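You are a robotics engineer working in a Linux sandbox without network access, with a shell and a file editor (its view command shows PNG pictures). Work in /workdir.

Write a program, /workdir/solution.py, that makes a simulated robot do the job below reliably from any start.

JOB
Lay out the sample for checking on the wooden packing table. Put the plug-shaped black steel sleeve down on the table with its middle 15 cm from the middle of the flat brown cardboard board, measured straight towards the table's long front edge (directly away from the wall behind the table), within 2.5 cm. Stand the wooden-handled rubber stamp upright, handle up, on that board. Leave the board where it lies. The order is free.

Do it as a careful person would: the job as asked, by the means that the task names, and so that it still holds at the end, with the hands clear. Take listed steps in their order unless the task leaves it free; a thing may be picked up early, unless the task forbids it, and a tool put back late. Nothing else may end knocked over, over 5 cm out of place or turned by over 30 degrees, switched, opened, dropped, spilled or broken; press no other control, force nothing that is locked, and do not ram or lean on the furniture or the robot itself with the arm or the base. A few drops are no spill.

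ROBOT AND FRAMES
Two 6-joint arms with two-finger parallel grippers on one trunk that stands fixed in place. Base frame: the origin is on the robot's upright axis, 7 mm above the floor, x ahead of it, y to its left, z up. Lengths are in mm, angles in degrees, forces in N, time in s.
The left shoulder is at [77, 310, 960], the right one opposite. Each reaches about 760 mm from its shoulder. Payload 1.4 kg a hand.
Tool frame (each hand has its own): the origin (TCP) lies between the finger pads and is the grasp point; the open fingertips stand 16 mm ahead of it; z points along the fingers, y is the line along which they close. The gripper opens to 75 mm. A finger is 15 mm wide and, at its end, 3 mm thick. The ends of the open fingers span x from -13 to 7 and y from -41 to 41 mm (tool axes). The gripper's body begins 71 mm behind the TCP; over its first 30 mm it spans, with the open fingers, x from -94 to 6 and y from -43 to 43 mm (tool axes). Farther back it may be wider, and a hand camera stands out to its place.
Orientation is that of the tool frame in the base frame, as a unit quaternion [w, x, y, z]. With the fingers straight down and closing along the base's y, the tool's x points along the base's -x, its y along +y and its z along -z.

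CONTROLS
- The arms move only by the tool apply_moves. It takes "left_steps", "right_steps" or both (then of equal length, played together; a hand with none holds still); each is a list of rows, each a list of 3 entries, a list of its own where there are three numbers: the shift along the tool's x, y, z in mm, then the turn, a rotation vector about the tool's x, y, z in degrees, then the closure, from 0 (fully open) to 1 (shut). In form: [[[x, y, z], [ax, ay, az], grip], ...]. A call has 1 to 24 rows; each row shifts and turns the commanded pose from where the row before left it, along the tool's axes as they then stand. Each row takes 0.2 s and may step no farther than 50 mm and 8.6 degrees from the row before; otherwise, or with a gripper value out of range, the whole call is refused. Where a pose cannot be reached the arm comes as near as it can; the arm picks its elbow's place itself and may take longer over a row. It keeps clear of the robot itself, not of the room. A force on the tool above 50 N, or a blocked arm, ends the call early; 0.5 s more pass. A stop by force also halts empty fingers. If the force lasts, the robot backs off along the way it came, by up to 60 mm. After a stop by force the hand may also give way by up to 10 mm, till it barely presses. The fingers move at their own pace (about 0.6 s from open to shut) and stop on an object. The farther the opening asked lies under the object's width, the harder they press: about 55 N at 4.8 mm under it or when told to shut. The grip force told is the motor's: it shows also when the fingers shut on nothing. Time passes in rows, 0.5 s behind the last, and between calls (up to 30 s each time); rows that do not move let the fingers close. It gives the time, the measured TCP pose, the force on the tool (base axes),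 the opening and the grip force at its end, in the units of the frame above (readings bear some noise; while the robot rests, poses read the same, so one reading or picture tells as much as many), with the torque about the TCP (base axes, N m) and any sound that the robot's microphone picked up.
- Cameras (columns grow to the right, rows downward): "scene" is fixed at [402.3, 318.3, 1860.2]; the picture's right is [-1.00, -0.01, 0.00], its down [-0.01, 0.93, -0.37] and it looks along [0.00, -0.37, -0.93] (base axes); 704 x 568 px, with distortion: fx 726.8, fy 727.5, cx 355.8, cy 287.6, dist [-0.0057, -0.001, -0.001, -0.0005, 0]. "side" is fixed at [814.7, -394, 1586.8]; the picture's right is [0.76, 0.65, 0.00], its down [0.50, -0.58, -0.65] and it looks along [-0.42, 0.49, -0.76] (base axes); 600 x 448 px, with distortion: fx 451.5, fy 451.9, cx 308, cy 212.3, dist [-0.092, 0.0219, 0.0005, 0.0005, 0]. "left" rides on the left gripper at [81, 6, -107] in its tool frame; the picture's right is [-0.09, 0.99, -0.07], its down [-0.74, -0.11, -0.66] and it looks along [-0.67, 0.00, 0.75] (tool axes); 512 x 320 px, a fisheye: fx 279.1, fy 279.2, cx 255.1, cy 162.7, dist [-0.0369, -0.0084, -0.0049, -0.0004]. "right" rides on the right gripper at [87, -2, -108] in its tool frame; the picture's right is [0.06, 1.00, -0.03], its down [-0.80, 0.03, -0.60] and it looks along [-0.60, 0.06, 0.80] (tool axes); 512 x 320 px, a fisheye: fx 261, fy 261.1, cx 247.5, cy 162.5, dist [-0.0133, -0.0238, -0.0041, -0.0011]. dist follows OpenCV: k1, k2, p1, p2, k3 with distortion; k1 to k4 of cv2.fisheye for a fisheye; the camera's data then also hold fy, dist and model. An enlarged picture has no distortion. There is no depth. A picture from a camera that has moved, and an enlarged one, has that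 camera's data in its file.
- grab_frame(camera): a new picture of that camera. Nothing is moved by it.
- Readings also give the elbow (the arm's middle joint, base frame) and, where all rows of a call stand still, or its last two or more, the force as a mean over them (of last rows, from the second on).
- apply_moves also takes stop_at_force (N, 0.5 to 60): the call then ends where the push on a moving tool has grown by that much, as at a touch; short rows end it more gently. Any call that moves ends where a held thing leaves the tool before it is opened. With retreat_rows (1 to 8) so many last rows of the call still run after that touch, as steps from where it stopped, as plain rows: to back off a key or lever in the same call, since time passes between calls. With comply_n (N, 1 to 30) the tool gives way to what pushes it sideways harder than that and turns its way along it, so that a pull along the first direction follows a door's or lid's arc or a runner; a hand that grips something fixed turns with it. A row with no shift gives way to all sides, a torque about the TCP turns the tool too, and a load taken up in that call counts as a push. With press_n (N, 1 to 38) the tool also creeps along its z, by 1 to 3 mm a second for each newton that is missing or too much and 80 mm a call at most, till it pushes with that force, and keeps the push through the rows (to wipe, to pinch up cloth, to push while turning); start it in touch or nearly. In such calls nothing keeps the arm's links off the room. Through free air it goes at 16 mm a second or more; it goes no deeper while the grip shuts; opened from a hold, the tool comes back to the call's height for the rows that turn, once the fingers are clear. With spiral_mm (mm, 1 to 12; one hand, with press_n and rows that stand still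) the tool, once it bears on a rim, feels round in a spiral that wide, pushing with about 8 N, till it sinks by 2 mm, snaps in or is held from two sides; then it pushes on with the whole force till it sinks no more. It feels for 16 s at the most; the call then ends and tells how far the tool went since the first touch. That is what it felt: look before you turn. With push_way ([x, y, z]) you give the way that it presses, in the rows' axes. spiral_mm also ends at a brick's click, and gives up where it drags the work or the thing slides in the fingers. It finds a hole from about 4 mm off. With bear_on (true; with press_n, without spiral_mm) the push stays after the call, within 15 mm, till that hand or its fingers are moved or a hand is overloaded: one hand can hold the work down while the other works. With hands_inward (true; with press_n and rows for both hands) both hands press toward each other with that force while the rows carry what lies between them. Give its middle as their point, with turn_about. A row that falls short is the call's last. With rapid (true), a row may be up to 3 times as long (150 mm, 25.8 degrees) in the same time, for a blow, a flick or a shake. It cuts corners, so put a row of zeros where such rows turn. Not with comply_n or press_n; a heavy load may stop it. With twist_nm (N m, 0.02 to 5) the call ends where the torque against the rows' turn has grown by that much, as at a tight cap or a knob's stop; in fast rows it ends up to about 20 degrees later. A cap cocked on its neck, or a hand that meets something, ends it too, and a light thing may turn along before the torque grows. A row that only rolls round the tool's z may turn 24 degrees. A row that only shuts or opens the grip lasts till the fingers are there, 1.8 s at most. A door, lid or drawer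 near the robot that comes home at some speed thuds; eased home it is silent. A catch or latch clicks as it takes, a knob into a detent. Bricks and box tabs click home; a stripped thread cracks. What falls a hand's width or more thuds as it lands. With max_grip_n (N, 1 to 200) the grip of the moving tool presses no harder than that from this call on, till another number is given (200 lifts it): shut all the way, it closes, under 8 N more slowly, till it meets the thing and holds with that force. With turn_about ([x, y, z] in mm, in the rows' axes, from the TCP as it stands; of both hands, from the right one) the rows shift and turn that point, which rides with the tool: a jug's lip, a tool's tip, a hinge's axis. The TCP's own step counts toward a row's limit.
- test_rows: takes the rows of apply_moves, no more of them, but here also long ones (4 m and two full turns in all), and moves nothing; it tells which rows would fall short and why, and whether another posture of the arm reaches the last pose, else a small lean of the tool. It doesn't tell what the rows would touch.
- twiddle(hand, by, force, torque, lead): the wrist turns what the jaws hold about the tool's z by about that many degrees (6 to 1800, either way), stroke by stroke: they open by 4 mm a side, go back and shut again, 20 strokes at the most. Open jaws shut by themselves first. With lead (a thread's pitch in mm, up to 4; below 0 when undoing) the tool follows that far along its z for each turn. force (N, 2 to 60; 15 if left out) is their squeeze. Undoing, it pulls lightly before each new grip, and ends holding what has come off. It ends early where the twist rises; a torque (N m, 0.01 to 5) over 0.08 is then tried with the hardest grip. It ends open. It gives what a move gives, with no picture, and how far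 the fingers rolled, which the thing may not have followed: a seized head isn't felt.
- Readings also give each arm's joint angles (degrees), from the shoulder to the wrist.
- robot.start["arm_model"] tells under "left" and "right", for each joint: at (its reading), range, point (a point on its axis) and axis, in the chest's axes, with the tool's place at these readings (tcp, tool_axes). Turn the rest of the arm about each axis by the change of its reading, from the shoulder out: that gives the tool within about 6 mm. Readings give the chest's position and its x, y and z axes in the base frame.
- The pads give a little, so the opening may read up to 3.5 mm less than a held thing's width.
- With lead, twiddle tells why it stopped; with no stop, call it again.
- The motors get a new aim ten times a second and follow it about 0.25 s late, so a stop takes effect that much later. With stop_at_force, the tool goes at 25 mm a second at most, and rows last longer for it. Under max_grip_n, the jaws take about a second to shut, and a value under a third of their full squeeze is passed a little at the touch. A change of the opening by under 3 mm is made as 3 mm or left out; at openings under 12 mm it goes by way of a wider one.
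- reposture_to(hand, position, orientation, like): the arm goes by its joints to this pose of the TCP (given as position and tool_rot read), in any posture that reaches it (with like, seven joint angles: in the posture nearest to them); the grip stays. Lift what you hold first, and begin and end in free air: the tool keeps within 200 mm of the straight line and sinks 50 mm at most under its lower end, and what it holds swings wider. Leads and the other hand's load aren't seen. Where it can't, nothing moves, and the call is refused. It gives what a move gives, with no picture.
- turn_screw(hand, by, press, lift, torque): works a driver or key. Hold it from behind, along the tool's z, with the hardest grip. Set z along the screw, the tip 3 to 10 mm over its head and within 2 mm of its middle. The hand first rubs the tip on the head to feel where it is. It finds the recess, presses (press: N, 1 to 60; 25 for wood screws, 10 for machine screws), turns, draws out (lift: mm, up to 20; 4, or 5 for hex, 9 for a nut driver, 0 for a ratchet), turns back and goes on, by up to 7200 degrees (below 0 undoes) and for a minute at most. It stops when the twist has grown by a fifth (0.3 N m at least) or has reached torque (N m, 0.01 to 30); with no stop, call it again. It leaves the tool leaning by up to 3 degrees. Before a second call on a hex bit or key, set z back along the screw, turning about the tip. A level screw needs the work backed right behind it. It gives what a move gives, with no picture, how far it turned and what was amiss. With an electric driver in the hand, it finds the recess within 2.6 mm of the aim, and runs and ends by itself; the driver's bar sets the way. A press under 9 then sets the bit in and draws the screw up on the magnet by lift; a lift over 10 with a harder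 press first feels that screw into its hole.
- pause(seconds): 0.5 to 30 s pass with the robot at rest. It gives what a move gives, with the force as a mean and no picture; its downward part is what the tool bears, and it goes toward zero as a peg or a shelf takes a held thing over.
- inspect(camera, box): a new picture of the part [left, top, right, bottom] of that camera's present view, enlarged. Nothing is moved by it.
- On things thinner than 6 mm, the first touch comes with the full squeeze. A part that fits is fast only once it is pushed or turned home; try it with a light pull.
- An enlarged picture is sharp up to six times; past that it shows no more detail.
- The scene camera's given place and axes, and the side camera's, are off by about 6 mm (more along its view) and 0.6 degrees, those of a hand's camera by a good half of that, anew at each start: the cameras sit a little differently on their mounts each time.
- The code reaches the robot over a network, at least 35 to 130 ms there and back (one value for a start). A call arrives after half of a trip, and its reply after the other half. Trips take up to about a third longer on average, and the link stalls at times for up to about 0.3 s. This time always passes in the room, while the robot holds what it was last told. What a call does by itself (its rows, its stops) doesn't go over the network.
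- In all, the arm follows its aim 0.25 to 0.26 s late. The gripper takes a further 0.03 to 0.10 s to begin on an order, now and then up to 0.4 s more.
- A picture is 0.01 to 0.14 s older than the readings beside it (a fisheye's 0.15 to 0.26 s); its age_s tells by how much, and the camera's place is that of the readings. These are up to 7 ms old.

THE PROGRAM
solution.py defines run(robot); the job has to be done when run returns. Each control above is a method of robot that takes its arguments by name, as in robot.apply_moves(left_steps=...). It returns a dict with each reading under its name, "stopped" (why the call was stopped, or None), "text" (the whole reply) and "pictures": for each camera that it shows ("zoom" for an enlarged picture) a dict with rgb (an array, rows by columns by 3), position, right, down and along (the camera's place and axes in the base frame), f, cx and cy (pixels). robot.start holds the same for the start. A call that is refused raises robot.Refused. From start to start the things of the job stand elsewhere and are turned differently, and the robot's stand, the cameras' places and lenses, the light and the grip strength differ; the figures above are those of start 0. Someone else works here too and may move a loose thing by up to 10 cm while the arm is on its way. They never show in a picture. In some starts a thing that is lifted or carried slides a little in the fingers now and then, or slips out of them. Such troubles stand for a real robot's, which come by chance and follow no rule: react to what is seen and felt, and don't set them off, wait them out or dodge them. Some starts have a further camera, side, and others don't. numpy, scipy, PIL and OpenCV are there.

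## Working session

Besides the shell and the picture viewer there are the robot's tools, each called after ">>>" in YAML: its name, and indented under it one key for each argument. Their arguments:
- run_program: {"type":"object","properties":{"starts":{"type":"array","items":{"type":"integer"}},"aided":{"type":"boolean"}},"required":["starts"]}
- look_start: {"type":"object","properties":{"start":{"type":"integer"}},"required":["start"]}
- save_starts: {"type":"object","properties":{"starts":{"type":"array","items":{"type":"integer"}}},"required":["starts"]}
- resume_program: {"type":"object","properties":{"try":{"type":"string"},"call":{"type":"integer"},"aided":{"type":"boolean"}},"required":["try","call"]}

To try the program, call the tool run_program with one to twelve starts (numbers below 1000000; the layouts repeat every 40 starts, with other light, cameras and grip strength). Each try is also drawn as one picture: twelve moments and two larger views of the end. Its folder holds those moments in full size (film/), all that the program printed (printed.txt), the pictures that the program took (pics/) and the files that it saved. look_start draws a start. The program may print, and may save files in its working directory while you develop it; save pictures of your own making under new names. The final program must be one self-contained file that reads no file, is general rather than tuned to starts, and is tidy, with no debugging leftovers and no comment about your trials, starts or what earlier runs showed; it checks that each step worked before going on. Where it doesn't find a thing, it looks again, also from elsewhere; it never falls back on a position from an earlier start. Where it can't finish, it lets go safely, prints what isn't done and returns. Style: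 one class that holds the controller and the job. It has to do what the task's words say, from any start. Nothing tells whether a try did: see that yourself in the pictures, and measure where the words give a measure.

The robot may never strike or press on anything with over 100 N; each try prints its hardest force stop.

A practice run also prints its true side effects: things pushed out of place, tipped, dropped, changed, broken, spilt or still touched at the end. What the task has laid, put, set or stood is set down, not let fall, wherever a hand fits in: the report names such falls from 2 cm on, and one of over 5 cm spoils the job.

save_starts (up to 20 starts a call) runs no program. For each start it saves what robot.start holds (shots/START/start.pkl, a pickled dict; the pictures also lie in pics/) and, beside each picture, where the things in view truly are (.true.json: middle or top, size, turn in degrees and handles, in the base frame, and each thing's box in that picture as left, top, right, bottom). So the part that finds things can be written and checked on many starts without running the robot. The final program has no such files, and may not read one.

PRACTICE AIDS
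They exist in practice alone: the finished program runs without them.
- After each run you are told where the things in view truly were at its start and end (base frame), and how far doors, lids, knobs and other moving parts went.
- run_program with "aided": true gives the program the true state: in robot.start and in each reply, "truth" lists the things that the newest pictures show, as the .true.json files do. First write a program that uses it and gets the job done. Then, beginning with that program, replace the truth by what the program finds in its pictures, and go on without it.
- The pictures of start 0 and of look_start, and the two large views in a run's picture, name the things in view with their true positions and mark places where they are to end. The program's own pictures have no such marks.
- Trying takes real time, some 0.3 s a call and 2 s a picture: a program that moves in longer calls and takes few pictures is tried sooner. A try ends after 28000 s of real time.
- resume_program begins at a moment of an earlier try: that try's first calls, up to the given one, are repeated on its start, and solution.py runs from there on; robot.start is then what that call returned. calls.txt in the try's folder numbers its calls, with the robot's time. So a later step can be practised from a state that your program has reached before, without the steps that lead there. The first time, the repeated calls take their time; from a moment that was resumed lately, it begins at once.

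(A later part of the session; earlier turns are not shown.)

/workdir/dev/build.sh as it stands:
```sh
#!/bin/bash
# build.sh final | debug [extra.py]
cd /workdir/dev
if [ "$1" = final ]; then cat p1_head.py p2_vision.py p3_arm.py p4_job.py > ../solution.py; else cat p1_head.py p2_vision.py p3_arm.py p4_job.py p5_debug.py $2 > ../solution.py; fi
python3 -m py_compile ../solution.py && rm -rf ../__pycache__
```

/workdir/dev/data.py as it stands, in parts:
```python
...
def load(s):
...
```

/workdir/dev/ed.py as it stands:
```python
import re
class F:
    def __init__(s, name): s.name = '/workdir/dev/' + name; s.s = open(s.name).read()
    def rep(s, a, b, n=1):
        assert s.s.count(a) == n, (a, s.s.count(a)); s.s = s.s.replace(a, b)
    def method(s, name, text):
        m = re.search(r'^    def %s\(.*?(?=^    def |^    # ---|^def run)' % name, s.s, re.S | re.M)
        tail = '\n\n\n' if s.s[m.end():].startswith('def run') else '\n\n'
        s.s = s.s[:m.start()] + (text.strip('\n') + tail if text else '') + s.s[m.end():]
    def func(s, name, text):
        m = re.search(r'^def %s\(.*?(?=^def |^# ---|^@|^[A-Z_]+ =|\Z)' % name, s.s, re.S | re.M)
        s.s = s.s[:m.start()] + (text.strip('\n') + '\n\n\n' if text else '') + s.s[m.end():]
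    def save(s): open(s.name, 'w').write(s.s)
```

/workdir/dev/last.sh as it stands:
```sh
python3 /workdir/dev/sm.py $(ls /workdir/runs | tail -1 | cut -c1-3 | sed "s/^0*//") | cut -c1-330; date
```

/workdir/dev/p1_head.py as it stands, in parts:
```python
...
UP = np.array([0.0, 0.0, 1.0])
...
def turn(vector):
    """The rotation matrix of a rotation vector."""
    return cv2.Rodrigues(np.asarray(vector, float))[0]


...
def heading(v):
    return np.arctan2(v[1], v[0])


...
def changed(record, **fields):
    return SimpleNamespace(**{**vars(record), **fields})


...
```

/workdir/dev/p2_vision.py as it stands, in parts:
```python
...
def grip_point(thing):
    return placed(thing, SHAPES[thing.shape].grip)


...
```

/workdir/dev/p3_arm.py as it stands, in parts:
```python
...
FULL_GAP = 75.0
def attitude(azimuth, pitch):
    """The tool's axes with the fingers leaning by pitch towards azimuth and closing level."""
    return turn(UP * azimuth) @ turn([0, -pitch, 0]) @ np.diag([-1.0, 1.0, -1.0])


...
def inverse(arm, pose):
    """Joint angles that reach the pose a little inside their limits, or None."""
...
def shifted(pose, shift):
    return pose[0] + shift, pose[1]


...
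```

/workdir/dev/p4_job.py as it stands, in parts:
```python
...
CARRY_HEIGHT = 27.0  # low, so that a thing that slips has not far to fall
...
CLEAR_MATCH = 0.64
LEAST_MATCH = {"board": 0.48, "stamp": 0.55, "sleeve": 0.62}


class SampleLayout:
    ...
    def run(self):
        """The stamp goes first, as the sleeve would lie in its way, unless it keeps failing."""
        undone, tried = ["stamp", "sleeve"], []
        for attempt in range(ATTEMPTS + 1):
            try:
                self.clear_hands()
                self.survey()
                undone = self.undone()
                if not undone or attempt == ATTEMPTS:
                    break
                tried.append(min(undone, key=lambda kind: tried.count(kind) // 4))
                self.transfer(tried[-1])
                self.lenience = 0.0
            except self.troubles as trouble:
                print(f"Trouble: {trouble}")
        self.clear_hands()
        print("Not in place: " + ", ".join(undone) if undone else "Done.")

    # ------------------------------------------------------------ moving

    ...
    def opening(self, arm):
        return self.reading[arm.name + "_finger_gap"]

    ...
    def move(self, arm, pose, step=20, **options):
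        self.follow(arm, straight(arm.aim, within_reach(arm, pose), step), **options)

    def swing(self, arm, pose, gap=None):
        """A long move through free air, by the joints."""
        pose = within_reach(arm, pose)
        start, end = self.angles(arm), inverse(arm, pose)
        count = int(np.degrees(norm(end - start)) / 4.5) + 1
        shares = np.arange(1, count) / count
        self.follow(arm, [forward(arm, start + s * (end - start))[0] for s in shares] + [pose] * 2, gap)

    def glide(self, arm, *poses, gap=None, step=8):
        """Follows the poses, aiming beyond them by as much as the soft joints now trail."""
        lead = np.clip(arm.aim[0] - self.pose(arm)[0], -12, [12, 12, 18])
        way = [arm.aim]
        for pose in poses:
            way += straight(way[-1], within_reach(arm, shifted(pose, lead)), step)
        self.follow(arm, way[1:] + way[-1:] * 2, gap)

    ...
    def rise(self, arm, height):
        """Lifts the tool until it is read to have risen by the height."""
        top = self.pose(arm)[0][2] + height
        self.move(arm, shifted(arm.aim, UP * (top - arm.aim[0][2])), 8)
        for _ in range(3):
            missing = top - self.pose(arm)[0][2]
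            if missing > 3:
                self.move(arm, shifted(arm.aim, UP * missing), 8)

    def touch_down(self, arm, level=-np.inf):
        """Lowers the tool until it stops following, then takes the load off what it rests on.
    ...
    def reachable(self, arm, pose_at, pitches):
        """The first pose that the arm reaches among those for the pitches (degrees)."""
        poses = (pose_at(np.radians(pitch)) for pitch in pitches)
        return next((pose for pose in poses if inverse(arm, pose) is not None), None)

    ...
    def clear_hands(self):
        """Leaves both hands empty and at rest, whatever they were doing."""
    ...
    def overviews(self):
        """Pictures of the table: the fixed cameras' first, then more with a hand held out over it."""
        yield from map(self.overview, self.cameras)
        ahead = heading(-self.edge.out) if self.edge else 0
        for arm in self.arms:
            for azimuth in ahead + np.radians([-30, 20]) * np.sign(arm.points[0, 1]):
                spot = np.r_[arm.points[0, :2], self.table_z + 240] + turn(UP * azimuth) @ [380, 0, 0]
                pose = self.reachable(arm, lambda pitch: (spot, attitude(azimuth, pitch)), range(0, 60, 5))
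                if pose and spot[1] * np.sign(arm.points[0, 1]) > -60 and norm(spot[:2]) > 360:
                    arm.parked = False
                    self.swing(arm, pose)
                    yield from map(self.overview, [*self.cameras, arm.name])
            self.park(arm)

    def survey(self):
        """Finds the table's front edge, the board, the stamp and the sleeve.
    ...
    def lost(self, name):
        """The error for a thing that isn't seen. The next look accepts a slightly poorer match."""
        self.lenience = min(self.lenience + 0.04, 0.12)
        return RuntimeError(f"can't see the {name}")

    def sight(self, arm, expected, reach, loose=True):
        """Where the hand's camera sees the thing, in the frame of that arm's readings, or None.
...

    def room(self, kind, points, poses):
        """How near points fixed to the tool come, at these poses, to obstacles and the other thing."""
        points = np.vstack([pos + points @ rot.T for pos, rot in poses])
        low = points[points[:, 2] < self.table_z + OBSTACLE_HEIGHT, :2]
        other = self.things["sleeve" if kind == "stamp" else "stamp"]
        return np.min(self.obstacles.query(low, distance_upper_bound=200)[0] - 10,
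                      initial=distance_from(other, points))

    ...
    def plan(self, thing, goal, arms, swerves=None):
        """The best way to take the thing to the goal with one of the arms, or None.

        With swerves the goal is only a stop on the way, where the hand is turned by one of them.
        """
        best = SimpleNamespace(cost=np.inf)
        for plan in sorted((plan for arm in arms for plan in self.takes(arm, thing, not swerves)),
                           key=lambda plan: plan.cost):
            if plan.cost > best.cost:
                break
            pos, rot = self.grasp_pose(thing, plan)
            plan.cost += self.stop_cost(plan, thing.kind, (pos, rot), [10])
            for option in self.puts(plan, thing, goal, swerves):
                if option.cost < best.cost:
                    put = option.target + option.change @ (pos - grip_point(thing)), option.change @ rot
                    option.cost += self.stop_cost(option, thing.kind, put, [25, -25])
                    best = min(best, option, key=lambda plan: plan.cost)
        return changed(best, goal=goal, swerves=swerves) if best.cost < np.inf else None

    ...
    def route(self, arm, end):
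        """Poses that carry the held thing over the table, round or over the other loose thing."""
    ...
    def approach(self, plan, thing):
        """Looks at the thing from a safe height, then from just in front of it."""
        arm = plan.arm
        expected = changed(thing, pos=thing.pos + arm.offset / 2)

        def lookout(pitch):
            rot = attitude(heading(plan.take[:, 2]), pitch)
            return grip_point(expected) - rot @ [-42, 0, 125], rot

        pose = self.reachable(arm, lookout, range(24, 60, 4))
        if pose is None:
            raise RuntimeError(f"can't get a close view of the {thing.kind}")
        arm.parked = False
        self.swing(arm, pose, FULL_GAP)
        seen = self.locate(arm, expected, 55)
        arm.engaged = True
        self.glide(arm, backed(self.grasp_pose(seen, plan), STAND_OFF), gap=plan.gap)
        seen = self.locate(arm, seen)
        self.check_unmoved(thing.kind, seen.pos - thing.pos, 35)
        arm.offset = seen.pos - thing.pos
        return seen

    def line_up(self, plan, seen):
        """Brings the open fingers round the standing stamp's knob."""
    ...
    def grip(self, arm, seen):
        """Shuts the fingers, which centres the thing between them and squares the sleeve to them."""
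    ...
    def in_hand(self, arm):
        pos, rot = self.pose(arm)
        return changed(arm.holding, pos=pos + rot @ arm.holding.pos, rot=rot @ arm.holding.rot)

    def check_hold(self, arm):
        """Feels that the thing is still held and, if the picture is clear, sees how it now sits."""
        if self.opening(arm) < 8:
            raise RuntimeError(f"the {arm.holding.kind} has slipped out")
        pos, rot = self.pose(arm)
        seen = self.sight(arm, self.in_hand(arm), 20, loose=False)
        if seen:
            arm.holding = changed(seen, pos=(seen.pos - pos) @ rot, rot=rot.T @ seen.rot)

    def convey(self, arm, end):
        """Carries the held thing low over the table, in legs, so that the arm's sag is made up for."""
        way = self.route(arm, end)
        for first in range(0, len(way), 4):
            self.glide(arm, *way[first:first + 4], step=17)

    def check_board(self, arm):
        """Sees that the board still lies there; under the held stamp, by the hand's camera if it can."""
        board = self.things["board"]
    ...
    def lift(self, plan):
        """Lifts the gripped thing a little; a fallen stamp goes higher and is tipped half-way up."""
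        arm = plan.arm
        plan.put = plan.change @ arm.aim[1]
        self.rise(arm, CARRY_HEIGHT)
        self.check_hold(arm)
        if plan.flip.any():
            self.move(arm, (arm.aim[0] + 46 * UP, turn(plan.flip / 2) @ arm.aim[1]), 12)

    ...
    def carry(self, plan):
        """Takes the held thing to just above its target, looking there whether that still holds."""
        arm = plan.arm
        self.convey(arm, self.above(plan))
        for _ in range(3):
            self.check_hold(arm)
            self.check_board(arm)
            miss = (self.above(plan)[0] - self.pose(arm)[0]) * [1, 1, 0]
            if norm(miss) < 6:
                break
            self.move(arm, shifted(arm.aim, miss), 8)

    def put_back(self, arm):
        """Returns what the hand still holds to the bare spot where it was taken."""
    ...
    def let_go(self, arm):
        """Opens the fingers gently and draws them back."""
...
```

```bash
cd /workdir && grep -A14 "FAKE" runs/021_start58/printed.txt | cut -c1-170; grep -B8 "FAKE" runs/021_start58/printed.txt | cut -c1-170; ls runs/021_start58/film; python3 - <<'EOF'
import json,glob,numpy as np
for s in list(range(22))+[23,24,25,26,27]:
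    T={}
    for f in glob.glob('/workdir/shots/%d/pics/*.true.json'%s):
        d=json.load(open(f)); d=d if isinstance(d,list) else d.get('things',d)
        for t in d: T[t['name']]=t
    t=T['packing table top']; a=np.radians(t['yaw']-90); o=np.array([np.cos(a),np.sin(a)])
    print(s,*['%.0f'%(min(t['size'][:2])/2-(np.array(T[k]['centre'][:2])-t['top'][:2])@o) for k in('rubber stamp','steel sleeve','cardboard offcut') if k in T],end=' | ')
EOF
```

```text
Trouble: FAKE topple 0.0
Trouble: fake the right arm can't reach
  ** moved rubber stamp (437 -220 923) (-765 -286 12) yaw 150.0 27.0 tilt 83
   !! heard: thud, thud, thud
  mv c25 30 r _run_code/let_go 4 (441 -218 958) lag (-4 -0 -7) F (-1 0 -2) g 37.5
  ** moved rubber stamp (-765 -286 12) (-1322 -300 8) yaw 27.0 31.0 tilt 89
  mv c26 32 r _run_code/let_go 3 (441 -218 958) lag (-3 -1 -6) F (2 -0 -1) g 58.5
  mv c27 33 r _run_code/let_go 6 (402 -226 1011) lag (-2 -1 -6) F (-0 -1 -3) g 58.5
  mv c27 33 r clear_hands/park 0 (402 -226 1011) lag (-2 -1 -6) F (-0 -1 -3) g 58.5
  mv c28 37 r park/swing 14 (235 -300 1085) lag (1 0 -2) F (-0 2 -2) g 75.0
 examine #11 scene board (668 -12 851) 0.87 -> board (667 -13 851) m0.85 s0.964
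 examine #12 scene stamp (667 42 851) 0.28 -> None
 examine #13 scene sleeve (494 141 851) 0.77 -> sleeve (493 141 851) m1.02 s0.963
 examine #15 side board (677 5 851) 0.80 -> board (675 3 851) m0.82 s0.922
 examine #16 side stamp on its side (973 -347 851) 0.50 -> None
  mv c17 21 r line_up/glide 4 (438 -220 911) lag (-4 -1 -2) F (-4 0 -0) g 75.0
 sight #8 stamp jump (1 -0 -0) m0.80 up (1 -4) tool (-5 1 1) err (-1 2 2) foot 0 tilt 0
  mv c19 22 r line_up/trim 3 (441 -218 912) lag (-4 -1 -1) F (-3 0 -0) g 75.0
 sight #9 stamp jump (0 2 0) m0.83 up (-0 -4) tool (-0 1 -0) err (-1 4 2) foot 0 tilt 0
  mv c21 24 r _run_code/grip 4 (441 -218 912) lag (-3 -1 -1) F (-4 -1 -1) g 32.0
  mv c22 25 r _run_code/grip 2 (441 -218 912) lag (-3 -1 -1) F (-3 1 0) g 29.5
  mv c23 27 r _run_code/rise 5 (441 -218 947) lag (-4 -1 -11) F (0 -1 -3) g 29.5
  mv c24 28 r _run_code/rise 2 (441 -218 958) lag (-5 -1 -11) F (0 -1 -3) g 29.5
Trouble: FAKE topple 0.0
00_0s.png
01_80s.png
02_134s.png
03_229s.png
04_307s.png
05_358s.png
06_430s.png
07_473s.png
08_508s.png
09_546s.png
10_569s.png
11_606s.png
0 40 34 321 | 1 74 285 266 | 2 230 277 268 | 3 54 188 349 | 4 120 113 338 | 5 49 190 408 | 6 70 130 200 | 7 45 52 232 | 8 113 57 196 | 9 116 207 367 | 10 37 60 320 | 11 200 266 252 | 12 59 64 356 | 13 162 95 333 | 14 119 37 301 | 15 36 133 389 | 16 49 252 249 | 17 44 273 280 | 18 25 82 260 | 19 100 193 258 | 20 65 42 337 | 21 -5 35 184 | 23 83 137 468 | 24 40 270 366 | 25 89 139 348 | 26 98 158 370 | 27 124 198 403 | 
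```

```bash
cd /workdir/dev && cat > /tmp/e5.py <<'EOF'
import sys; sys.path.insert(0,'/workdir/dev')
from ed import F
f=F('p4_job.py')
f.rep("rot = attitude(heading(plan.take[:, 2]), pitch)","rot = attitude(heading(plan.take[:, 1]) - np.pi / 2, pitch)")
f.rep("self.lenience = min(self.lenience + 0.04, 0.12)","self.lenience += 0.03")
f.rep('''                print(f"Trouble: {trouble}")
        self.clear_hands()
''','''                print(f"Trouble: {trouble}")
                if self.lenience > MOST_LENIENCE:
                    break
        self.clear_hands()
''')
f.rep('''"sleeve": 0.62}
''','''"sleeve": 0.62}
MOST_LENIENCE = 0.16
''')
f.save()
EOF
python3 /tmp/e5.py; cat > x_fall.py <<'EOF'

class Fall(Debug):
    def run(s):
        rng = np.random.default_rng(int(abs(sum(s.robot.start['right_position'])) * 10))
        s.clear_hands(); s.survey(); thing = s.things['stamp']
        plan = s.plan(thing, thing.pos, s.arms, [0]); arm = plan.arm
        plan.take = attitude(heading(plan.take[:, 2]), np.radians(60))
        s.grip(arm, s.line_up(plan, s.approach(plan, thing))); s.rise(arm, 25)
        for a in rng.permutation([0, 0.7, -0.7, 1.3, -1.3]):
            axis = turn(UP * a) @ arm.aim[1][:, 1]; pose = arm.aim[0], turn(axis * np.radians(60)) @ arm.aim[1]
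            if inverse(arm, pose) is not None and inverse(arm, shifted(pose, -70 * UP)) is not None:
                print('Trouble: FAKE topple', a); s.move(arm, pose, 12); break
        s.touch_down(arm); s.let_go(arm)
        super().run()
JOB = Fall
EOF
cd .. && dev/build.sh debug x_fall.py
```

```text
(no output)
```

>>> run_program:
  starts: [42,93,59]
  aided: true

```text
start 42: the program ran to its end; ended at 249 s after 220 calls; force stops 0; side effects: none; picture: runs/022_start42/film.png
truly, at the start (base frame, mm): steel sleeve middle [618.0, 79.0, 888.0], turned 162.0 degrees; packing table top top [665.0, -137.0, 877.0], turned -94.0 degrees; rubber stamp middle [549.0, -234.0, 915.0], turned 111.0 degrees; cardboard offcut middle [598.0, -90.0, 879.0], turned 86.0 degrees; cardboard crumb middle [388.0, -494.0, 879.0], turned -153.0 degrees; cardboard crumb middle [439.0, -488.0, 879.0], turned -106.0 degrees; cardboard crumb middle [485.0, -432.0, 879.0], turned -146.0 degrees; cardboard crumb middle [504.0, -473.0, 879.0], turned 97.0 degrees; batch card middle [462.0, -638.0, 878.0], turned -141.0 degrees; cardboard crumb middle [497.0, -355.0, 879.0], turned 91.0 degrees; cardboard crumb middle [514.0, -396.0, 879.0], turned -147.0 degrees; shop scale tare button middle [640.0, 237.0, 940.0], slid to -0.0 (shut 0.0, open 2.0); shop scale middle [690.0, 381.0, 1082.0], turned -42.0 degrees
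truly, at the end (base frame, mm): steel sleeve middle [455.0, -78.0, 889.0], turned 163.0 degrees; packing table top top [665.0, -137.0, 877.0], turned -94.0 degrees; rubber stamp middle [582.0, -80.0, 920.0], turned 171.0 degrees; cardboard offcut middle [598.0, -90.0, 879.0], turned 86.0 degrees; cardboard crumb middle [388.0, -494.0, 879.0], turned -153.0 degrees; cardboard crumb middle [497.0, -355.0, 879.0], turned 91.0 degrees; cardboard crumb middle [439.0, -488.0, 879.0], turned -106.0 degrees; cardboard crumb middle [485.0, -432.0, 879.0], turned -146.0 degrees; cardboard crumb middle [514.0, -396.0, 879.0], turned -147.0 degrees; cardboard crumb middle [504.0, -473.0, 879.0], turned 97.0 degrees; shop scale tare button middle [640.0, 237.0, 940.0], slid to -0.0 (shut 0.0, open 2.0)
truly, parts that move: shop scale tare button slides from 0 (shut) to 2 (open) mm: -0 at the start, -0 to -0 on the way, -0 at the end

start 93: the program ran to its end; ended at 132 s after 145 calls; force stops 0; side effects: stamp tipped; picture: runs/022_start93/film.png
truly, at the start (base frame, mm): steel sleeve middle [415.0, 250.0, 886.0], turned 173.0 degrees; packing table top top [658.0, -58.0, 874.0], turned -90.0 degrees; rubber stamp middle [482.0, -117.0, 913.0], turned 127.0 degrees; cardboard offcut middle [653.0, 61.0, 877.0], turned 90.0 degrees; cardboard crumb middle [404.0, -430.0, 876.0], turned -149.0 degrees; cardboard crumb middle [454.0, -421.0, 876.0], turned -103.0 degrees; cardboard crumb middle [496.0, -362.0, 876.0], turned -143.0 degrees; cardboard crumb middle [518.0, -401.0, 876.0], turned 101.0 degrees; cardboard crumb middle [504.0, -285.0, 876.0], turned 95.0 degrees; cardboard crumb middle [523.0, -324.0, 876.0], turned -143.0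 degrees; batch card middle [417.0, -618.0, 876.0], turned -37.0 degrees; shop scale tare button middle [565.0, 468.0, 937.0], slid to -0.0 (shut 0.0, open 2.0)
truly, at the end (base frame, mm): steel sleeve middle [507.0, 65.0, 886.0], turned 151.0 degrees; packing table top top [658.0, -58.0, 874.0], turned -90.0 degrees; rubber stamp middle [466.0, -107.0, 896.0], turned -48.0 degrees; cardboard offcut middle [653.0, 61.0, 877.0], turned 90.0 degrees; cardboard crumb middle [404.0, -430.0, 876.0], turned -149.0 degrees; cardboard crumb middle [454.0, -421.0, 876.0], turned -103.0 degrees; cardboard crumb middle [496.0, -362.0, 876.0], turned -143.0 degrees; cardboard crumb middle [504.0, -285.0, 876.0], turned 95.0 degrees; cardboard crumb middle [523.0, -324.0, 876.0], turned -143.0 degrees; cardboard crumb middle [518.0, -401.0, 876.0], turned 101.0 degrees; shop scale tare button middle [565.0, 468.0, 937.0], slid to -0.0 (shut 0.0, open 2.0); batch card middle [417.0, -618.0, 876.0], turned -37.0 degrees
truly, parts that move: shop scale tare button slides from 0 (shut) to 2 (open) mm: -0 at the start, -0 to -0 on the way, -0 at the end

start 59: the program ran to its end; ended at 280 s after 231 calls; force stops 0; side effects: none; picture: runs/022_start59/film.png
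truly, at the start (base frame, mm): steel sleeve middle [531.0, 81.0, 871.0], turned -177.0 degrees; packing table top top [666.0, -93.0, 859.0], turned -92.0 degrees; rubber stamp middle [423.0, -346.0, 897.0], turned -140.0 degrees; cardboard offcut middle [591.0, -77.0, 862.0], turned 88.0 degrees; cardboard crumb middle [402.0, -458.0, 861.0], turned -151.0 degrees; cardboard crumb middle [506.0, -316.0, 861.0], turned 92.0 degrees; cardboard crumb middle [452.0, -450.0, 861.0], turned -105.0 degrees; cardboard crumb middle [495.0, -393.0, 861.0], turned -145.0 degrees; cardboard crumb middle [523.0, -356.0, 861.0], turned -145.0 degrees; shop scale tare button middle [592.0, 415.0, 922.0], slid to -0.0 (shut 0.0, open 2.0); cardboard crumb middle [515.0, -433.0, 861.0], turned 99.0 degrees; shop scale middle [739.0, 384.0, 1063.0], turned -124.0 degrees; batch card middle [447.0, -681.0, 860.0], turned -112.0 degrees
truly, at the end (base frame, mm): steel sleeve middle [446.0, -66.0, 871.0], turned 137.0 degrees; packing table top top [666.0, -93.0, 859.0], turned -92.0 degrees; rubber stamp middle [596.0, -82.0, 902.0], turned -110.0 degrees; cardboard offcut middle [592.0, -77.0, 862.0], turned 88.0 degrees; cardboard crumb middle [402.0, -458.0, 861.0], turned -151.0 degrees; cardboard crumb middle [452.0, -450.0, 861.0], turned -105.0 degrees; cardboard crumb middle [506.0, -316.0, 861.0], turned 92.0 degrees; cardboard crumb middle [495.0, -393.0, 861.0], turned -145.0 degrees; cardboard crumb middle [523.0, -356.0, 861.0], turned -145.0 degrees; cardboard crumb middle [515.0, -433.0, 861.0], turned 99.0 degrees
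truly, parts that move: shop scale tare button slides from 0 (shut) to 2 (open) mm: -0 at the start, -0 to -0 on the way, -0 at the end
```

```bash
cd /workdir && dev/last.sh | uniq
```

```text
== 022_start42
SURVEY c8 scene dz -7 dout -0.3 | board (5 -17) m0.71 | stamp (3 -18) m0.89 | sleeve (4 -16) m0.87 sl.err (169 158) st.err (-148 39)
   .88 .83 .84 .83 .86
Trouble: FAKE topple -1.3
   T-32(-3 1) foot -2 tilt 60
  ** moved rubber stamp (534 -214 924) (528 -223 921) yaw 96.0 143.0 tilt 57
  ** moved rubber stamp (528 -223 921) (535 -228 918) yaw 143.0 144.0 tilt 68
  ** moved rubber stamp (535 -228 918) (553 -266 899) yaw 144.0 -52.0 tilt 108
S m0.79 on its end m0.79 m0.95 sl.err (169 159) st.err (-183 30)
   c52 stamp on its end right pitch 27 az -52 turn -24 nudge 21 cost 44 | c47 stamp on its end right pitch 28 az 104 turn 54 cost 32 | c47 stamp on its end right pitch 30 az -52 turn -24 nudge 21 cost 45 | c47 stamp on its end None 0.0s | c47 stamp on its end right pitch 30 az -52 turn 56 nudge 21 cost 39 | c47 stamp on its end 
S m0.79 on its end m0.85 m0.95 sl.err (169 159) st.err (-180 197)
   c108 stamp on its end right pitch 28 az 104 turn 54 cost 32 | .89 .84 .83 T-20(-0 -0) .84(-1 -0 1) H.86(-3 0 -1)f7 held #33 stamp on its end FAIL held #34 board FAIL T-35(2 1) foot 4 tilt 18
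  ** moved rubber stamp (588 -82 927) (582 -80 920) yaw 172.0 171.0 tilt 0
S m0.75 m0.83 m0.95 sl.err (170 159) st.err (10 13)
   c167 sleeve left pitch 39 az -18 turn 0 cost 59 | .81 .84 .85 T-41(-0 0) .81(2 -3 6) H.77(5 -1 3)f23 H.88(5 -1 4)f21 T-24(2 -3) foot -1 tilt 1
S m0.75 m0.83 m0.97 sl.err (6 2) st.err (10 13)
Done.
RESULT t 248 sleeve err 7 stamp (9 17) relyaw 85.0 tilt 0
== 022_start59
SURVEY c8 scene dz 4 dout -0.4 | board (1 -0) m0.74 | stamp (-2 -1) m0.90 | sleeve (2 2) m0.93 sl.err (90 154) st.err (-278 158)
   .84 .80 .80 .78 .83
Trouble: FAKE topple 0.0
   T-46(-2 1) foot -2 tilt 59
  ** moved rubber stamp (404 -340 904) (404 -334 874) yaw -122.0 -87.0 tilt 89
S m0.81 on its side m0.92 sl.err (90 154) st.err (-266 178)
   c52 stamp on its side right pitch 15 az 3 turn -89 nudge 22 cost 40 | c48 stamp on its side right pitch 28 az 94 turn 64 cost 34 | c48 stamp on its side right pitch 15 az 3 turn -89 nudge 22 cost 40 | c48 stamp on its side None 0.0s | c48 stamp on its side right pitch 15 az 3 turn -9 nudge 22 cost 16 | c48 stamp on its side N
S m0.81 on its side m0.84 sl.err (90 154) st.err (-263 184)
   c107 stamp on its side right pitch 28 az 91 turn 66 cost 34 | .63 .84 .82 T-25(0 0) .79(-1 -1 -1) H.85(-17 0 17)f8
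   !! stopped in row 5 (right hand): the held thing left the tool; the commanded pose is now the measured one
Trouble: stopped in row 5 (right hand): the held thing left the tool; the commanded pose is now the measured one
S m0.81 m0.89 sl.err (90 154) st.err (-184 104)
   c144 stamp right pitch 42 az -19 turn 42 cost 58 | .84 .78 .80 .83 .82(-3 -0 1) H.83(-2 0 -1)f26 H.79(-2 0 -0)f32 B.80(0 5 -1) T-26(0 0) foot 5 tilt 0
S m0.83 m0.79 sl.err (90 154) st.err (-6 -3)
   c184 sleeve left pitch 27 az 3 turn -47 cost 36 | .84 .77 .78 T-16(-0 0) .80(6 -1 7) H.88(6 0 6)f26 H.85(6 0 6)f24 T-25(3 -3) foot 0 tilt 1
S m0.83 m0.78 m0.92 sl.err (5 4) st.err (-6 -3)
Done.
RESULT t 279 sleeve err 7 stamp (-5 -4) relyaw -18.0 tilt 0
== 022_start93
SURVEY c8 scene dz -4 dout -0.3 | board (8 -13) m0.71 | stamp (7 -15) m0.90 | sleeve (6 -11) m0.90 sl.err (-91 190) st.err (-181 172)
   .89 .95 .92 .90 .82
Trouble: FAKE topple 1.3
   T-37(1 -0) foot -1 tilt 61
  ** moved rubber stamp (499 -134 919) (492 -132 915) yaw 132.0 127.0 tilt 69
  ** moved rubber stamp (492 -132 915) (488 -127 911) yaw 127.0 127.0 tilt 79
  ** moved rubber stamp (488 -127 911) (466 -107 896) yaw 127.0 -48.0 tilt 108
S m0.78 on its end m0.86 m0.99 sl.err (-90 190) st.err (-170 188)
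Trouble: can't get a close view of the stamp
S m0.78 on its end m0.85 m0.98 sl.err (-90 190) st.err (-169 188)
Trouble: can't get a close view of the stamp
S m0.78 on its end m0.85 m0.99 sl.err (-90 190) st.err (-169 188)
Trouble: can't get a close view of the stamp
S m0.79 on its end m0.85 m0.99 sl.err (-90 190) st.err (-169 188)
Trouble: can't get a close view of the stamp
S m0.78 on its end m0.85 m0.98 sl.err (-90 190) st.err (-169 188)
   c68 sleeve left pitch 21 az -7 turn -22 cost 26 | .83 .83 .79 T-29(0 0) .71(4 -0 5) H.88(4 -0 6)f25 H.88(4 -0 6)f24 T-26(2 -2) foot 0 tilt 1
S m0.78 on its end m0.85 m0.99 sl.err (2 4) st.err (-169 188)
Trouble: can't get a close view of the stamp
S m0.78 on its end m0.85 m0.99 sl.err (2 4) st.err (-169 188)
Trouble: can't get a close view of the stamp
S m0.79 on its end m0.85 m0.98 sl.err (2 4) st.err (-170 188)
Trouble: can't get a close view of the stamp
S m0.78 on its end m0.85 m0.99 sl.err (2 4) st.err (-169 188)
Trouble: can't get a close view of the stamp
S m0.78 on its end m0.85 m0.98 sl.err (2 4) st.err (-169 188)
Trouble: can't get a close view of the stamp
S m0.78 on its end m0.85 m0.99 sl.err (2 4) st.err (-169 188)
Trouble: can't get a close view of the stamp
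S m0.78 on its end m0.85 m0.99 sl.err (2 4) st.err (-169 188)
Trouble: can't get a close view of the stamp
S m0.78 on its end m0.85 m0.99 sl.err (2 4) st.err (-169 188)
Not in place: stamp
RESULT t 119 sleeve err 6 stamp (-168 187) relyaw 42.0 tilt 108
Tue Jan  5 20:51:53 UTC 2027
```

```bash
cd /workdir/dev && python3 - <<'EOF'
from ed import F
f=F('p4_job.py')
f.rep("self.reachable(arm, lookout, range(24, 60, 4))","self.reachable(arm, lookout, [*range(24, 60, 4), *range(20, -32, -4)])")
f.save()
EOF
cd .. && dev/build.sh debug x_fall.py; grep -A22 "PLAN c107" runs/022_start59/printed.txt | tail -9 | cut -c1-170;  grep -B8 -A8 -m1 "left the tool" runs/022_start59/printed.txt | cut -c1-170
```

```text
  mv c121 146 r touch_down/touch_down 1 (396 -346 860) lag (2 -4 14) F (1 -4 7) g 63.6
  mv c122 148 r touch_down/touch_down 2 (396 -346 871) lag (1 -4 4) F (0 -2 3) g 63.6
 TOUCH from 900 dz (-3 -5 -9 -11 -14 -18 -20 -25 -26 -26 -26 -25) lag 14 drift (0 0)
 sight #31 stamp on its side jump (0 1 0) m0.79 up (-0 6) tool (-1 -1 -1) err (-3 0 -0) foot -1 tilt 89
  mv c124 150 r _run_code/grip 4 (396 -346 871) lag (1 -3 4) F (0 -0 1) g 32.6
  mv c125 151 r _run_code/grip 2 (396 -346 871) lag (1 -3 4) F (0 -1 2) g 29.2
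  mv c126 152 r lift/rise 4 (396 -346 901) lag (-2 -2 -7) F (-1 0 -3) g 28.6
  mv c127 153 r lift/rise 1 (396 -346 908) lag (-1 -2 -6) F (-3 1 -2) g 28.6
 held #32 stamp on its side jump (-0 -3 -22) m0.85 up (0 2) tool (-17 0 17) err (-3 -1 -3) foot 8 tilt 85
  mv c124 150 r _run_code/grip 4 (396 -346 871) lag (1 -3 4) F (0 -0 1) g 32.6
  mv c125 151 r _run_code/grip 2 (396 -346 871) lag (1 -3 4) F (0 -1 2) g 29.2
  mv c126 152 r lift/rise 4 (396 -346 901) lag (-2 -2 -7) F (-1 0 -3) g 28.6
  mv c127 153 r lift/rise 1 (396 -346 908) lag (-1 -2 -6) F (-3 1 -2) g 28.6
 held #32 stamp on its side jump (-0 -3 -22) m0.85 up (0 2) tool (-17 0 17) err (-3 -1 -3) foot 8 tilt 85
  mv c129 156 r _run_code/lift 12 (396 -346 954) lag (0 -2 -5) F (2 -0 -1) g 28.6
  mv c130 158 r convey/glide 6 (425 -299 953) lag (-1 -2 -3) F (3 -0 1) g 28.6
  mv c131 160 r convey/glide 6 (456 -252 951) lag (-0 -1 1) F (0 -0 0) g 28.6
   !! stopped in row 5 (right hand): the held thing left the tool; the commanded pose is now the measured one
  mv c132 162 r convey/glide 6 (485 -208 947) lag (0 0 0) F (-0 -1 -0) g 0.0
Trouble: stopped in row 5 (right hand): the held thing left the tool; the commanded pose is now the measured one
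  mv c133 164 r clear_hands/let_go 3 (485 -208 947) lag (0 0 0) F (-1 -0 1) g 58.1
  mv c134 166 r clear_hands/let_go 6 (455 -188 1003) lag (1 0 -7) F (2 -1 -3) g 58.1
  mv c134 166 r clear_hands/park 0 (455 -188 1003) lag (1 0 -7) F (2 -1 -3) g 58.1
  mv c135 171 r park/swing 22 (235 -300 1085) lag (2 0 2) F (0 1 1) g 73.1
 examine #34 scene board (593 -78 863) 0.88 -> board (592 -77 863) m0.81 s0.974
 examine #35 scene stamp (481 -255 863) 0.82 -> stamp (480 -256 863) m0.89 s0.965
```

>>> run_program:
  starts: [93,91]
  aided: true

```text
start 93: the program ran to its end; ended at 133 s after 145 calls; force stops 0; side effects: stamp tipped; picture: runs/023_start93/film.png
truly, at the start (base frame, mm): steel sleeve middle [415.0, 250.0, 886.0], turned 173.0 degrees; packing table top top [658.0, -58.0, 874.0], turned -90.0 degrees; rubber stamp middle [482.0, -117.0, 913.0], turned 127.0 degrees; cardboard offcut middle [653.0, 61.0, 877.0], turned 90.0 degrees; cardboard crumb middle [404.0, -430.0, 876.0], turned -149.0 degrees; cardboard crumb middle [454.0, -421.0, 876.0], turned -103.0 degrees; cardboard crumb middle [496.0, -362.0, 876.0], turned -143.0 degrees; cardboard crumb middle [518.0, -401.0, 876.0], turned 101.0 degrees; cardboard crumb middle [504.0, -285.0, 876.0], turned 95.0 degrees; cardboard crumb middle [523.0, -324.0, 876.0], turned -143.0 degrees; batch card middle [417.0, -618.0, 876.0], turned -37.0 degrees; shop scale tare button middle [565.0, 468.0, 937.0], slid to -0.0 (shut 0.0, open 2.0)
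truly, at the end (base frame, mm): steel sleeve middle [510.0, 62.0, 886.0], turned 151.0 degrees; packing table top top [658.0, -58.0, 874.0], turned -90.0 degrees; rubber stamp middle [460.0, -103.0, 896.0], turned -48.0 degrees; cardboard offcut middle [653.0, 61.0, 877.0], turned 90.0 degrees; cardboard crumb middle [404.0, -430.0, 876.0], turned -149.0 degrees; cardboard crumb middle [454.0, -421.0, 876.0], turned -103.0 degrees; cardboard crumb middle [496.0, -362.0, 876.0], turned -143.0 degrees; cardboard crumb middle [504.0, -285.0, 876.0], turned 95.0 degrees; cardboard crumb middle [523.0, -324.0, 876.0], turned -143.0 degrees; cardboard crumb middle [518.0, -401.0, 876.0], turned 101.0 degrees; shop scale tare button middle [565.0, 468.0, 937.0], slid to -0.0 (shut 0.0, open 2.0); batch card middle [417.0, -618.0, 876.0], turned -37.0 degrees
truly, parts that move: shop scale tare button slides from 0 (shut) to 2 (open) mm: -0 at the start, -0 to -0 on the way, -0 at the end

start 91: the program ran to its end; ended at 255 s after 230 calls; force stops 0; side effects: none; picture: runs/023_start91/film.png
truly, at the start (base frame, mm): steel sleeve middle [619.0, 43.0, 865.0], turned 179.0 degrees; packing table top top [667.0, -146.0, 853.0], turned -95.0 degrees; rubber stamp middle [530.0, -215.0, 891.0], turned -59.0 degrees; cardboard offcut middle [593.0, -92.0, 856.0], turned 85.0 degrees; cardboard crumb middle [500.0, -358.0, 855.0], turned 90.0 degrees; cardboard crumb middle [516.0, -398.0, 855.0], turned -148.0 degrees; cardboard crumb middle [486.0, -434.0, 855.0], turned -147.0 degrees; cardboard crumb middle [392.0, -493.0, 855.0], turned -154.0 degrees; shop scale tare button middle [663.0, 371.0, 916.0], slid to -0.0 (shut 0.0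, open 2.0); cardboard crumb middle [441.0, -488.0, 855.0], turned -107.0 degrees; cardboard crumb middle [504.0, -474.0, 855.0], turned 96.0 degrees
truly, at the end (base frame, mm): steel sleeve middle [440.0, -83.0, 865.0], turned 177.0 degrees; packing table top top [667.0, -146.0, 853.0], turned -95.0 degrees; rubber stamp middle [608.0, -85.0, 896.0], turned -93.0 degrees; cardboard offcut middle [593.0, -92.0, 856.0], turned 85.0 degrees; cardboard crumb middle [392.0, -493.0, 855.0], turned -154.0 degrees; cardboard crumb middle [500.0, -358.0, 855.0], turned 90.0 degrees; cardboard crumb middle [441.0, -488.0, 855.0], turned -107.0 degrees; cardboard crumb middle [486.0, -434.0, 855.0], turned -147.0 degrees; cardboard crumb middle [516.0, -398.0, 855.0], turned -148.0 degrees; cardboard crumb middle [504.0, -474.0, 855.0], turned 96.0 degrees
truly, parts that move: shop scale tare button slides from 0 (shut) to 2 (open) mm: -0 at the start, -0 to -0 on the way, -0 at the end
```

```bash
cd /workdir && dev/last.sh | uniq | cut -c1-220
```

```text
== 023_start91
SURVEY c8 scene dz -5 dout 0.5 | board (12 4) m0.71 | stamp (11 4) m0.87 | sleeve (12 5) m0.89 sl.err (175 124) st.err (-128 54)
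   .79 .75 .77 .81 .74
Trouble: FAKE topple 0.7
   T-36(2 -2) foot -2 tilt 61
  ** moved rubber stamp (529 -242 898) (550 -222 868) yaw -40.0 -18.0 tilt 89
S m0.79 on its side m0.92 m0.97 sl.err (175 124) st.err (-133 33)
   c51 stamp on its side right pitch 30 az 72 turn -138 nudge 22 cost 63 | c46 stamp on its side right pitch 28 az 114 turn 48 cost 31 | c46 stamp on its side right pitch 30 az 72 turn -138 nudge 22 cost 63 | c46 stamp o
S m0.78 on its side m0.75 m0.96 sl.err (174 124) st.err (-125 186)
   c123 stamp on its side right pitch 28 az 111 turn 50 cost 32 | .63 .87 .83 T-28(-0 0) .83(1 0 -1) H.82(-0 -0 -2)f25 held #34 stamp on its side FAIL B.61(4 11 11) held #36 stamp on its side FAIL B.79(-2 2 -1) T-17(2 0)
S m0.74 m0.83 m0.97 sl.err (174 124) st.err (6 -16)
   c179 sleeve left pitch 39 az -1 turn 0 cost 61 | .82 .82 .76 T-5(-3 1) .67(-4 -4 9) H.66(1 -1 11)f25 held #48 sleeve FAIL T-27(3 -2) foot 0 tilt 3
S m0.74 m0.84 m0.99 sl.err (-5 -3) st.err (6 -16)
Done.
RESULT t 253 sleeve err 5 stamp (8 -14) relyaw 2.0 tilt 0
== 023_start93
SURVEY c8 scene dz -3 dout -0.3 | board (8 -13) m0.71 | stamp (7 -15) m0.90 | sleeve (5 -11) m0.90 sl.err (-91 190) st.err (-181 172)
   .87 .95 .92 .95 .86
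Trouble: FAKE topple 1.3
   T-37(1 0) foot -1 tilt 61
  ** moved rubber stamp (498 -135 919) (492 -135 917) yaw 132.0 125.0 tilt 65
  ** moved rubber stamp (492 -135 917) (488 -130 913) yaw 125.0 125.0 tilt 75
  ** moved rubber stamp (488 -130 913) (460 -103 896) yaw 125.0 -48.0 tilt 108
S m0.79 on its end m0.86 m0.99 sl.err (-90 190) st.err (-165 194)
Trouble: can't get a close view of the stamp
S m0.79 on its end m0.86 m0.99 sl.err (-90 190) st.err (-165 195)
Trouble: can't get a close view of the stamp
S m0.78 on its end m0.86 m0.98 sl.err (-90 190) st.err (-166 194)
Trouble: can't get a close view of the stamp
S m0.79 on its end m0.86 m0.98 sl.err (-90 190) st.err (-166 194)
Trouble: can't get a close view of the stamp
S m0.78 on its end m0.86 m0.98 sl.err (-90 190) st.err (-165 195)
   c68 sleeve left pitch 21 az -7 turn -22 cost 26 | .80 .83 .81 T-28(1 0) .72(4 -0 5) H.81(4 0 5)f25 H.84(4 1 5)f24 T-26(3 -2) foot 0 tilt 1
S m0.78 on its end m0.86 m0.99 sl.err (6 1) st.err (-166 194)
Trouble: can't get a close view of the stamp
S m0.78 on its end m0.86 m0.99 sl.err (5 1) st.err (-165 195)
Trouble: can't get a close view of the stamp
S m0.79 on its end m0.86 m0.99 sl.err (6 1) st.err (-166 194)
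Trouble: can't get a close view of the stamp
S m0.78 on its end m0.86 m0.99 sl.err (5 1) st.err (-165 195)
Trouble: can't get a close view of the stamp
S m0.78 on its end m0.86 m0.99 sl.err (5 1) st.err (-165 195)
Trouble: can't get a close view of the stamp
S m0.78 on its end m0.87 m0.99 sl.err (5 1) st.err (-165 195)
Trouble: can't get a close view of the stamp
S m0.78 on its end m0.86 m0.99 sl.err (5 1) st.err (-165 195)
Trouble: can't get a close view of the stamp
S m0.78 on its end m0.86 m0.99 sl.err (5 1) st.err (-165 195)
Not in place: stamp
RESULT t 120 sleeve err 7 stamp (-164 193) relyaw 42.0 tilt 108
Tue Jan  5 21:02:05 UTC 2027
```

```bash
cd /workdir/dev && python3 - <<'EOF'
from ed import F
f=F('p4_job.py')
f.rep('''
        def lookout(pitch):
            rot = attitude(heading(plan.take[:, 1]) - np.pi / 2, pitch)
            return grip_point(expected) - rot @ [-42, 0, 125], rot

        pose = self.reachable(arm, lookout, [*range(24, 60, 4), *range(20, -32, -4)])
        if pose is None:
            raise RuntimeError(f"can't get a close view of the {thing.kind}")
        arm.parked = False
        self.swing(arm, pose, FULL_GAP)
''','''        arm.parked = False
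        self.swing(arm, self.lookout(plan, thing), FULL_GAP)
''')
f.rep('''    def room(self, kind, points, poses):
''','''    def lookout(self, plan, thing):
        """A pose well above the thing from which the hand's camera sees it, or None."""
        def pose_at(pitch):
            rot = attitude(heading(plan.take[:, 1]) - np.pi / 2, pitch)
            return grip_point(thing) + plan.arm.offset / 2 - rot @ [-42, 0, 125], rot

        return self.reachable(plan.arm, pose_at, [*range(24, 60, 4), *range(20, -32, -4)])

    def room(self, kind, points, poses):
''')
f.rep('''                    best = min(best, option, key=lambda plan: plan.cost)
''','''                    if option.cost < best.cost and self.lookout(option, thing):
                        best = option
''')
f.method('check_hold','''
    def check_hold(self, arm):
        """Feels that the thing is still held, sees how it now sits and gives how far it slid down."""
        if self.opening(arm) < 8:
            raise RuntimeError(f"the {arm.holding.kind} has slipped out")
        pos, rot = self.pose(arm)
        expected = self.in_hand(arm)
        seen = self.sight(arm, expected, 20, loose=False) or expected
        arm.holding = changed(seen, pos=(seen.pos - pos) @ rot, rot=rot.T @ seen.rot)
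        return (grip_point(expected) - grip_point(seen))[2]
''')
f.method('convey','''
    def convey(self, arm, end):
        """Carries the held thing low over the table, in legs, making up for sagging and sliding."""
        way, slid = self.route(arm, end), 0.0
        for first in range(0, len(way), 4):
            self.glide(arm, *[shifted(pose, UP * slid) for pose in way[first:first + 4]], step=17)
            slid += self.check_hold(arm)
''')
f.rep('''        self.rise(arm, CARRY_HEIGHT)
        self.check_hold(arm)
''','''        self.rise(arm, CARRY_HEIGHT)
        if self.check_hold(arm) > 11:
            raise RuntimeError(f"the {arm.holding.kind} has slid to the fingertips")
''')
f.rep('''        for _ in range(3):
            self.check_hold(arm)
            self.check_board(arm)
''','''        for _ in range(3):
            self.check_board(arm)
''')
f.rep('''            self.move(arm, shifted(arm.aim, miss), 8)
''','''            self.move(arm, shifted(arm.aim, miss), 8)
            self.check_hold(arm)
''')
f.save()
EOF
cd .. && dev/build.sh debug x_fall.py
```

```text
(no output)
```

>>> run_program:
  starts: [93]
  aided: true

```text
start 93: the program ran to its end; ended at 720 s after 683 calls; force stops 0; side effects: stamp tipped; picture: runs/024_start93/film.png
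truly, at the start (base frame, mm): steel sleeve middle [415.0, 250.0, 886.0], turned 173.0 degrees; packing table top top [658.0, -58.0, 874.0], turned -90.0 degrees; rubber stamp middle [482.0, -117.0, 913.0], turned 127.0 degrees; cardboard offcut middle [653.0, 61.0, 877.0], turned 90.0 degrees; cardboard crumb middle [404.0, -430.0, 876.0], turned -149.0 degrees; cardboard crumb middle [454.0, -421.0, 876.0], turned -103.0 degrees; cardboard crumb middle [496.0, -362.0, 876.0], turned -143.0 degrees; cardboard crumb middle [518.0, -401.0, 876.0], turned 101.0 degrees; cardboard crumb middle [504.0, -285.0, 876.0], turned 95.0 degrees; cardboard crumb middle [523.0, -324.0, 876.0], turned -143.0 degrees; batch card middle [417.0, -618.0, 876.0], turned -37.0 degrees; shop scale tare button middle [565.0, 468.0, 937.0], slid to -0.0 (shut 0.0, open 2.0)
truly, at the end (base frame, mm): steel sleeve middle [508.0, 60.0, 886.0], turned 151.0 degrees; packing table top top [658.0, -58.0, 874.0], turned -90.0 degrees; rubber stamp middle [371.0, -64.0, 896.0], turned 91.0 degrees; cardboard offcut middle [653.0, 61.0, 877.0], turned 90.0 degrees; cardboard crumb middle [404.0, -430.0, 876.0], turned -149.0 degrees; cardboard crumb middle [454.0, -421.0, 876.0], turned -103.0 degrees; cardboard crumb middle [496.0, -362.0, 876.0], turned -143.0 degrees; cardboard crumb middle [504.0, -285.0, 876.0], turned 95.0 degrees; cardboard crumb middle [523.0, -324.0, 876.0], turned -143.0 degrees; cardboard crumb middle [518.0, -401.0, 876.0], turned 101.0 degrees; shop scale tare button middle [565.0, 468.0, 937.0], slid to -0.0 (shut 0.0, open 2.0); batch card middle [417.0, -618.0, 876.0], turned -37.0 degrees
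truly, parts that move: shop scale tare button slides from 0 (shut) to 2 (open) mm: -0 at the start, -0 to -0 on the way, -0 at the end
```

```bash
cd /workdir && dev/last.sh | uniq | sed 's/c[0-9]* stamp on its [a-z]* [^|]*| //g' | cut -c1-320
```

```text
== 024_start93
SURVEY c8 scene dz -4 dout -0.3 | board (8 -13) m0.71 | stamp (7 -15) m0.90 | sleeve (5 -11) m0.90 sl.err (-91 190) st.err (-181 172)
   .88 .96 .95 .93 .80
Trouble: FAKE topple 1.3
   T-38(1 -1) foot -1 tilt 60
  ** moved rubber stamp (498 -135 919) (492 -134 916) yaw 132.0 127.0 tilt 67
  ** moved rubber stamp (492 -134 916) (488 -129 912) yaw 127.0 127.0 tilt 77
  ** moved rubber stamp (488 -129 912) (454 -97 896) yaw 127.0 -47.0 tilt 108
S m0.78 on its end m0.86 m0.99 sl.err (-90 190) st.err (-160 200)
   c48 stamp on its end 
S m0.78 on its end m0.74 m0.98 sl.err (-90 190) st.err (-151 275)
   .80 .93 .88 T-24(-1 0) .89(-2 -0 3) H.86(-1 -0 3)f7
Trouble: the right arm can't reach
   H.88(-1 0 3)f10 T-29(0 2) foot -19 tilt 109
S m0.77 on its end m0.75 m0.98 sl.err (-90 190) st.err (-147 275)
   .83 .93 .88 T-22(-1 0) .89(-2 2 3) H.88(-2 -0 3)f8
Trouble: the right arm can't reach
   H.83(-1 -0 2)f14 T-33(0 1) foot -19 tilt 109
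S m0.78 on its end m0.75 m0.98 sl.err (-90 190) st.err (-145 277)
   .89 .91 .89 T-26(-0 0) .88(-2 1 3) H.89(-1 -0 2)f8
Trouble: the right arm can't reach
   H.86(-1 -0 2)f12 T-31(0 1) foot -19 tilt 109
S m0.78 on its end m0.75 m0.98 sl.err (-90 190) st.err (-143 278)
   c276 sleeve left pitch 21 az -7 turn -22 cost 27 | .81 .83 .77 T-29(0 -0) .71(5 -1 5) H.89(5 -0 6)f24 H.91(4 -1 6)f33 H.91(5 -0 5)f25 H.88(5 -1 5)f25 H.86(4 0 5)f23 T-24(3 -2) foot 0 tilt 1
S m0.78 on its end m0.75 sl.err (3 -1) st.err (-143 278)
   .84 .93 .87 T-26(-1 0) .89(-2 -0 3) H.86(-1 -0 3)f7
Trouble: the right arm can't reach
   H.88(-1 -0 2)f8 T-27(-0 1) foot -19 tilt 109
S m0.78 on its end m0.75 sl.err (3 -1) st.err (-141 278)
   .80 .92 .88 T-28(-0 0) .87(-2 -1 3) H.87(-1 0 2)f7
Trouble: the right arm can't reach
   H.87(-1 -0 2)f9 T-28(0 2) foot -19 tilt 109
S m0.77 on its end m0.76 sl.err (3 -1) st.err (-138 280)
   .83 .92 .88 T-27(-1 0) .87(-3 0 3) H.87(-1 -0 3)f8
Trouble: the right arm can't reach
   H.84(-1 -0 2)f10 T-28(0 1) foot -19 tilt 109
S m0.78 on its end m0.76 m0.98 sl.err (3 -1) st.err (-138 283)
   .87 .93 .85 T-24(0 0) .89(-1 0 4) H.91(-0 -0 3)f8
Trouble: the right arm can't reach
   H.88(-0 -0 3)f9 T-28(2 2) foot -19 tilt 109
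S m0.77 on its end m0.77 m0.98 sl.err (3 -1) st.err (-136 284)
   .92 .91 .82 T-27(-0 -0) .86(-3 -0 3) H.83(-3 0 2)f8
Trouble: the right arm can't reach
   H.85(-2 -0 2)f13 T-31(1 3) foot -19 tilt 110
S m0.78 on its end m0.76 sl.err (3 -1) st.err (-132 283)
   .91 .92 .85 T-29(-0 0) .86(-3 -0 3) H.88(-1 0 3)f7
Trouble: the right arm can't reach
   H.84(-1 0 3)f10 T-30(0 1) foot -19 tilt 109
S m0.77 on its end m0.77 m0.99 sl.err (3 -1) st.err (-128 286)
   .91 .93 .86 T-27(-0 0) .88(-1 -1 3) H.89(-1 -0 2)f8
Trouble: the right arm can't reach
   H.86(-1 -0 2)f14 T-33(1 2) foot -19 tilt 109
S m0.78 on its end m0.78 m0.99 sl.err (3 -1) st.err (-126 284)
Not in place: stamp
RESULT t 718 sleeve err 5 stamp (-125 282) relyaw 1.0 tilt 108
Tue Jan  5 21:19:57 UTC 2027
```

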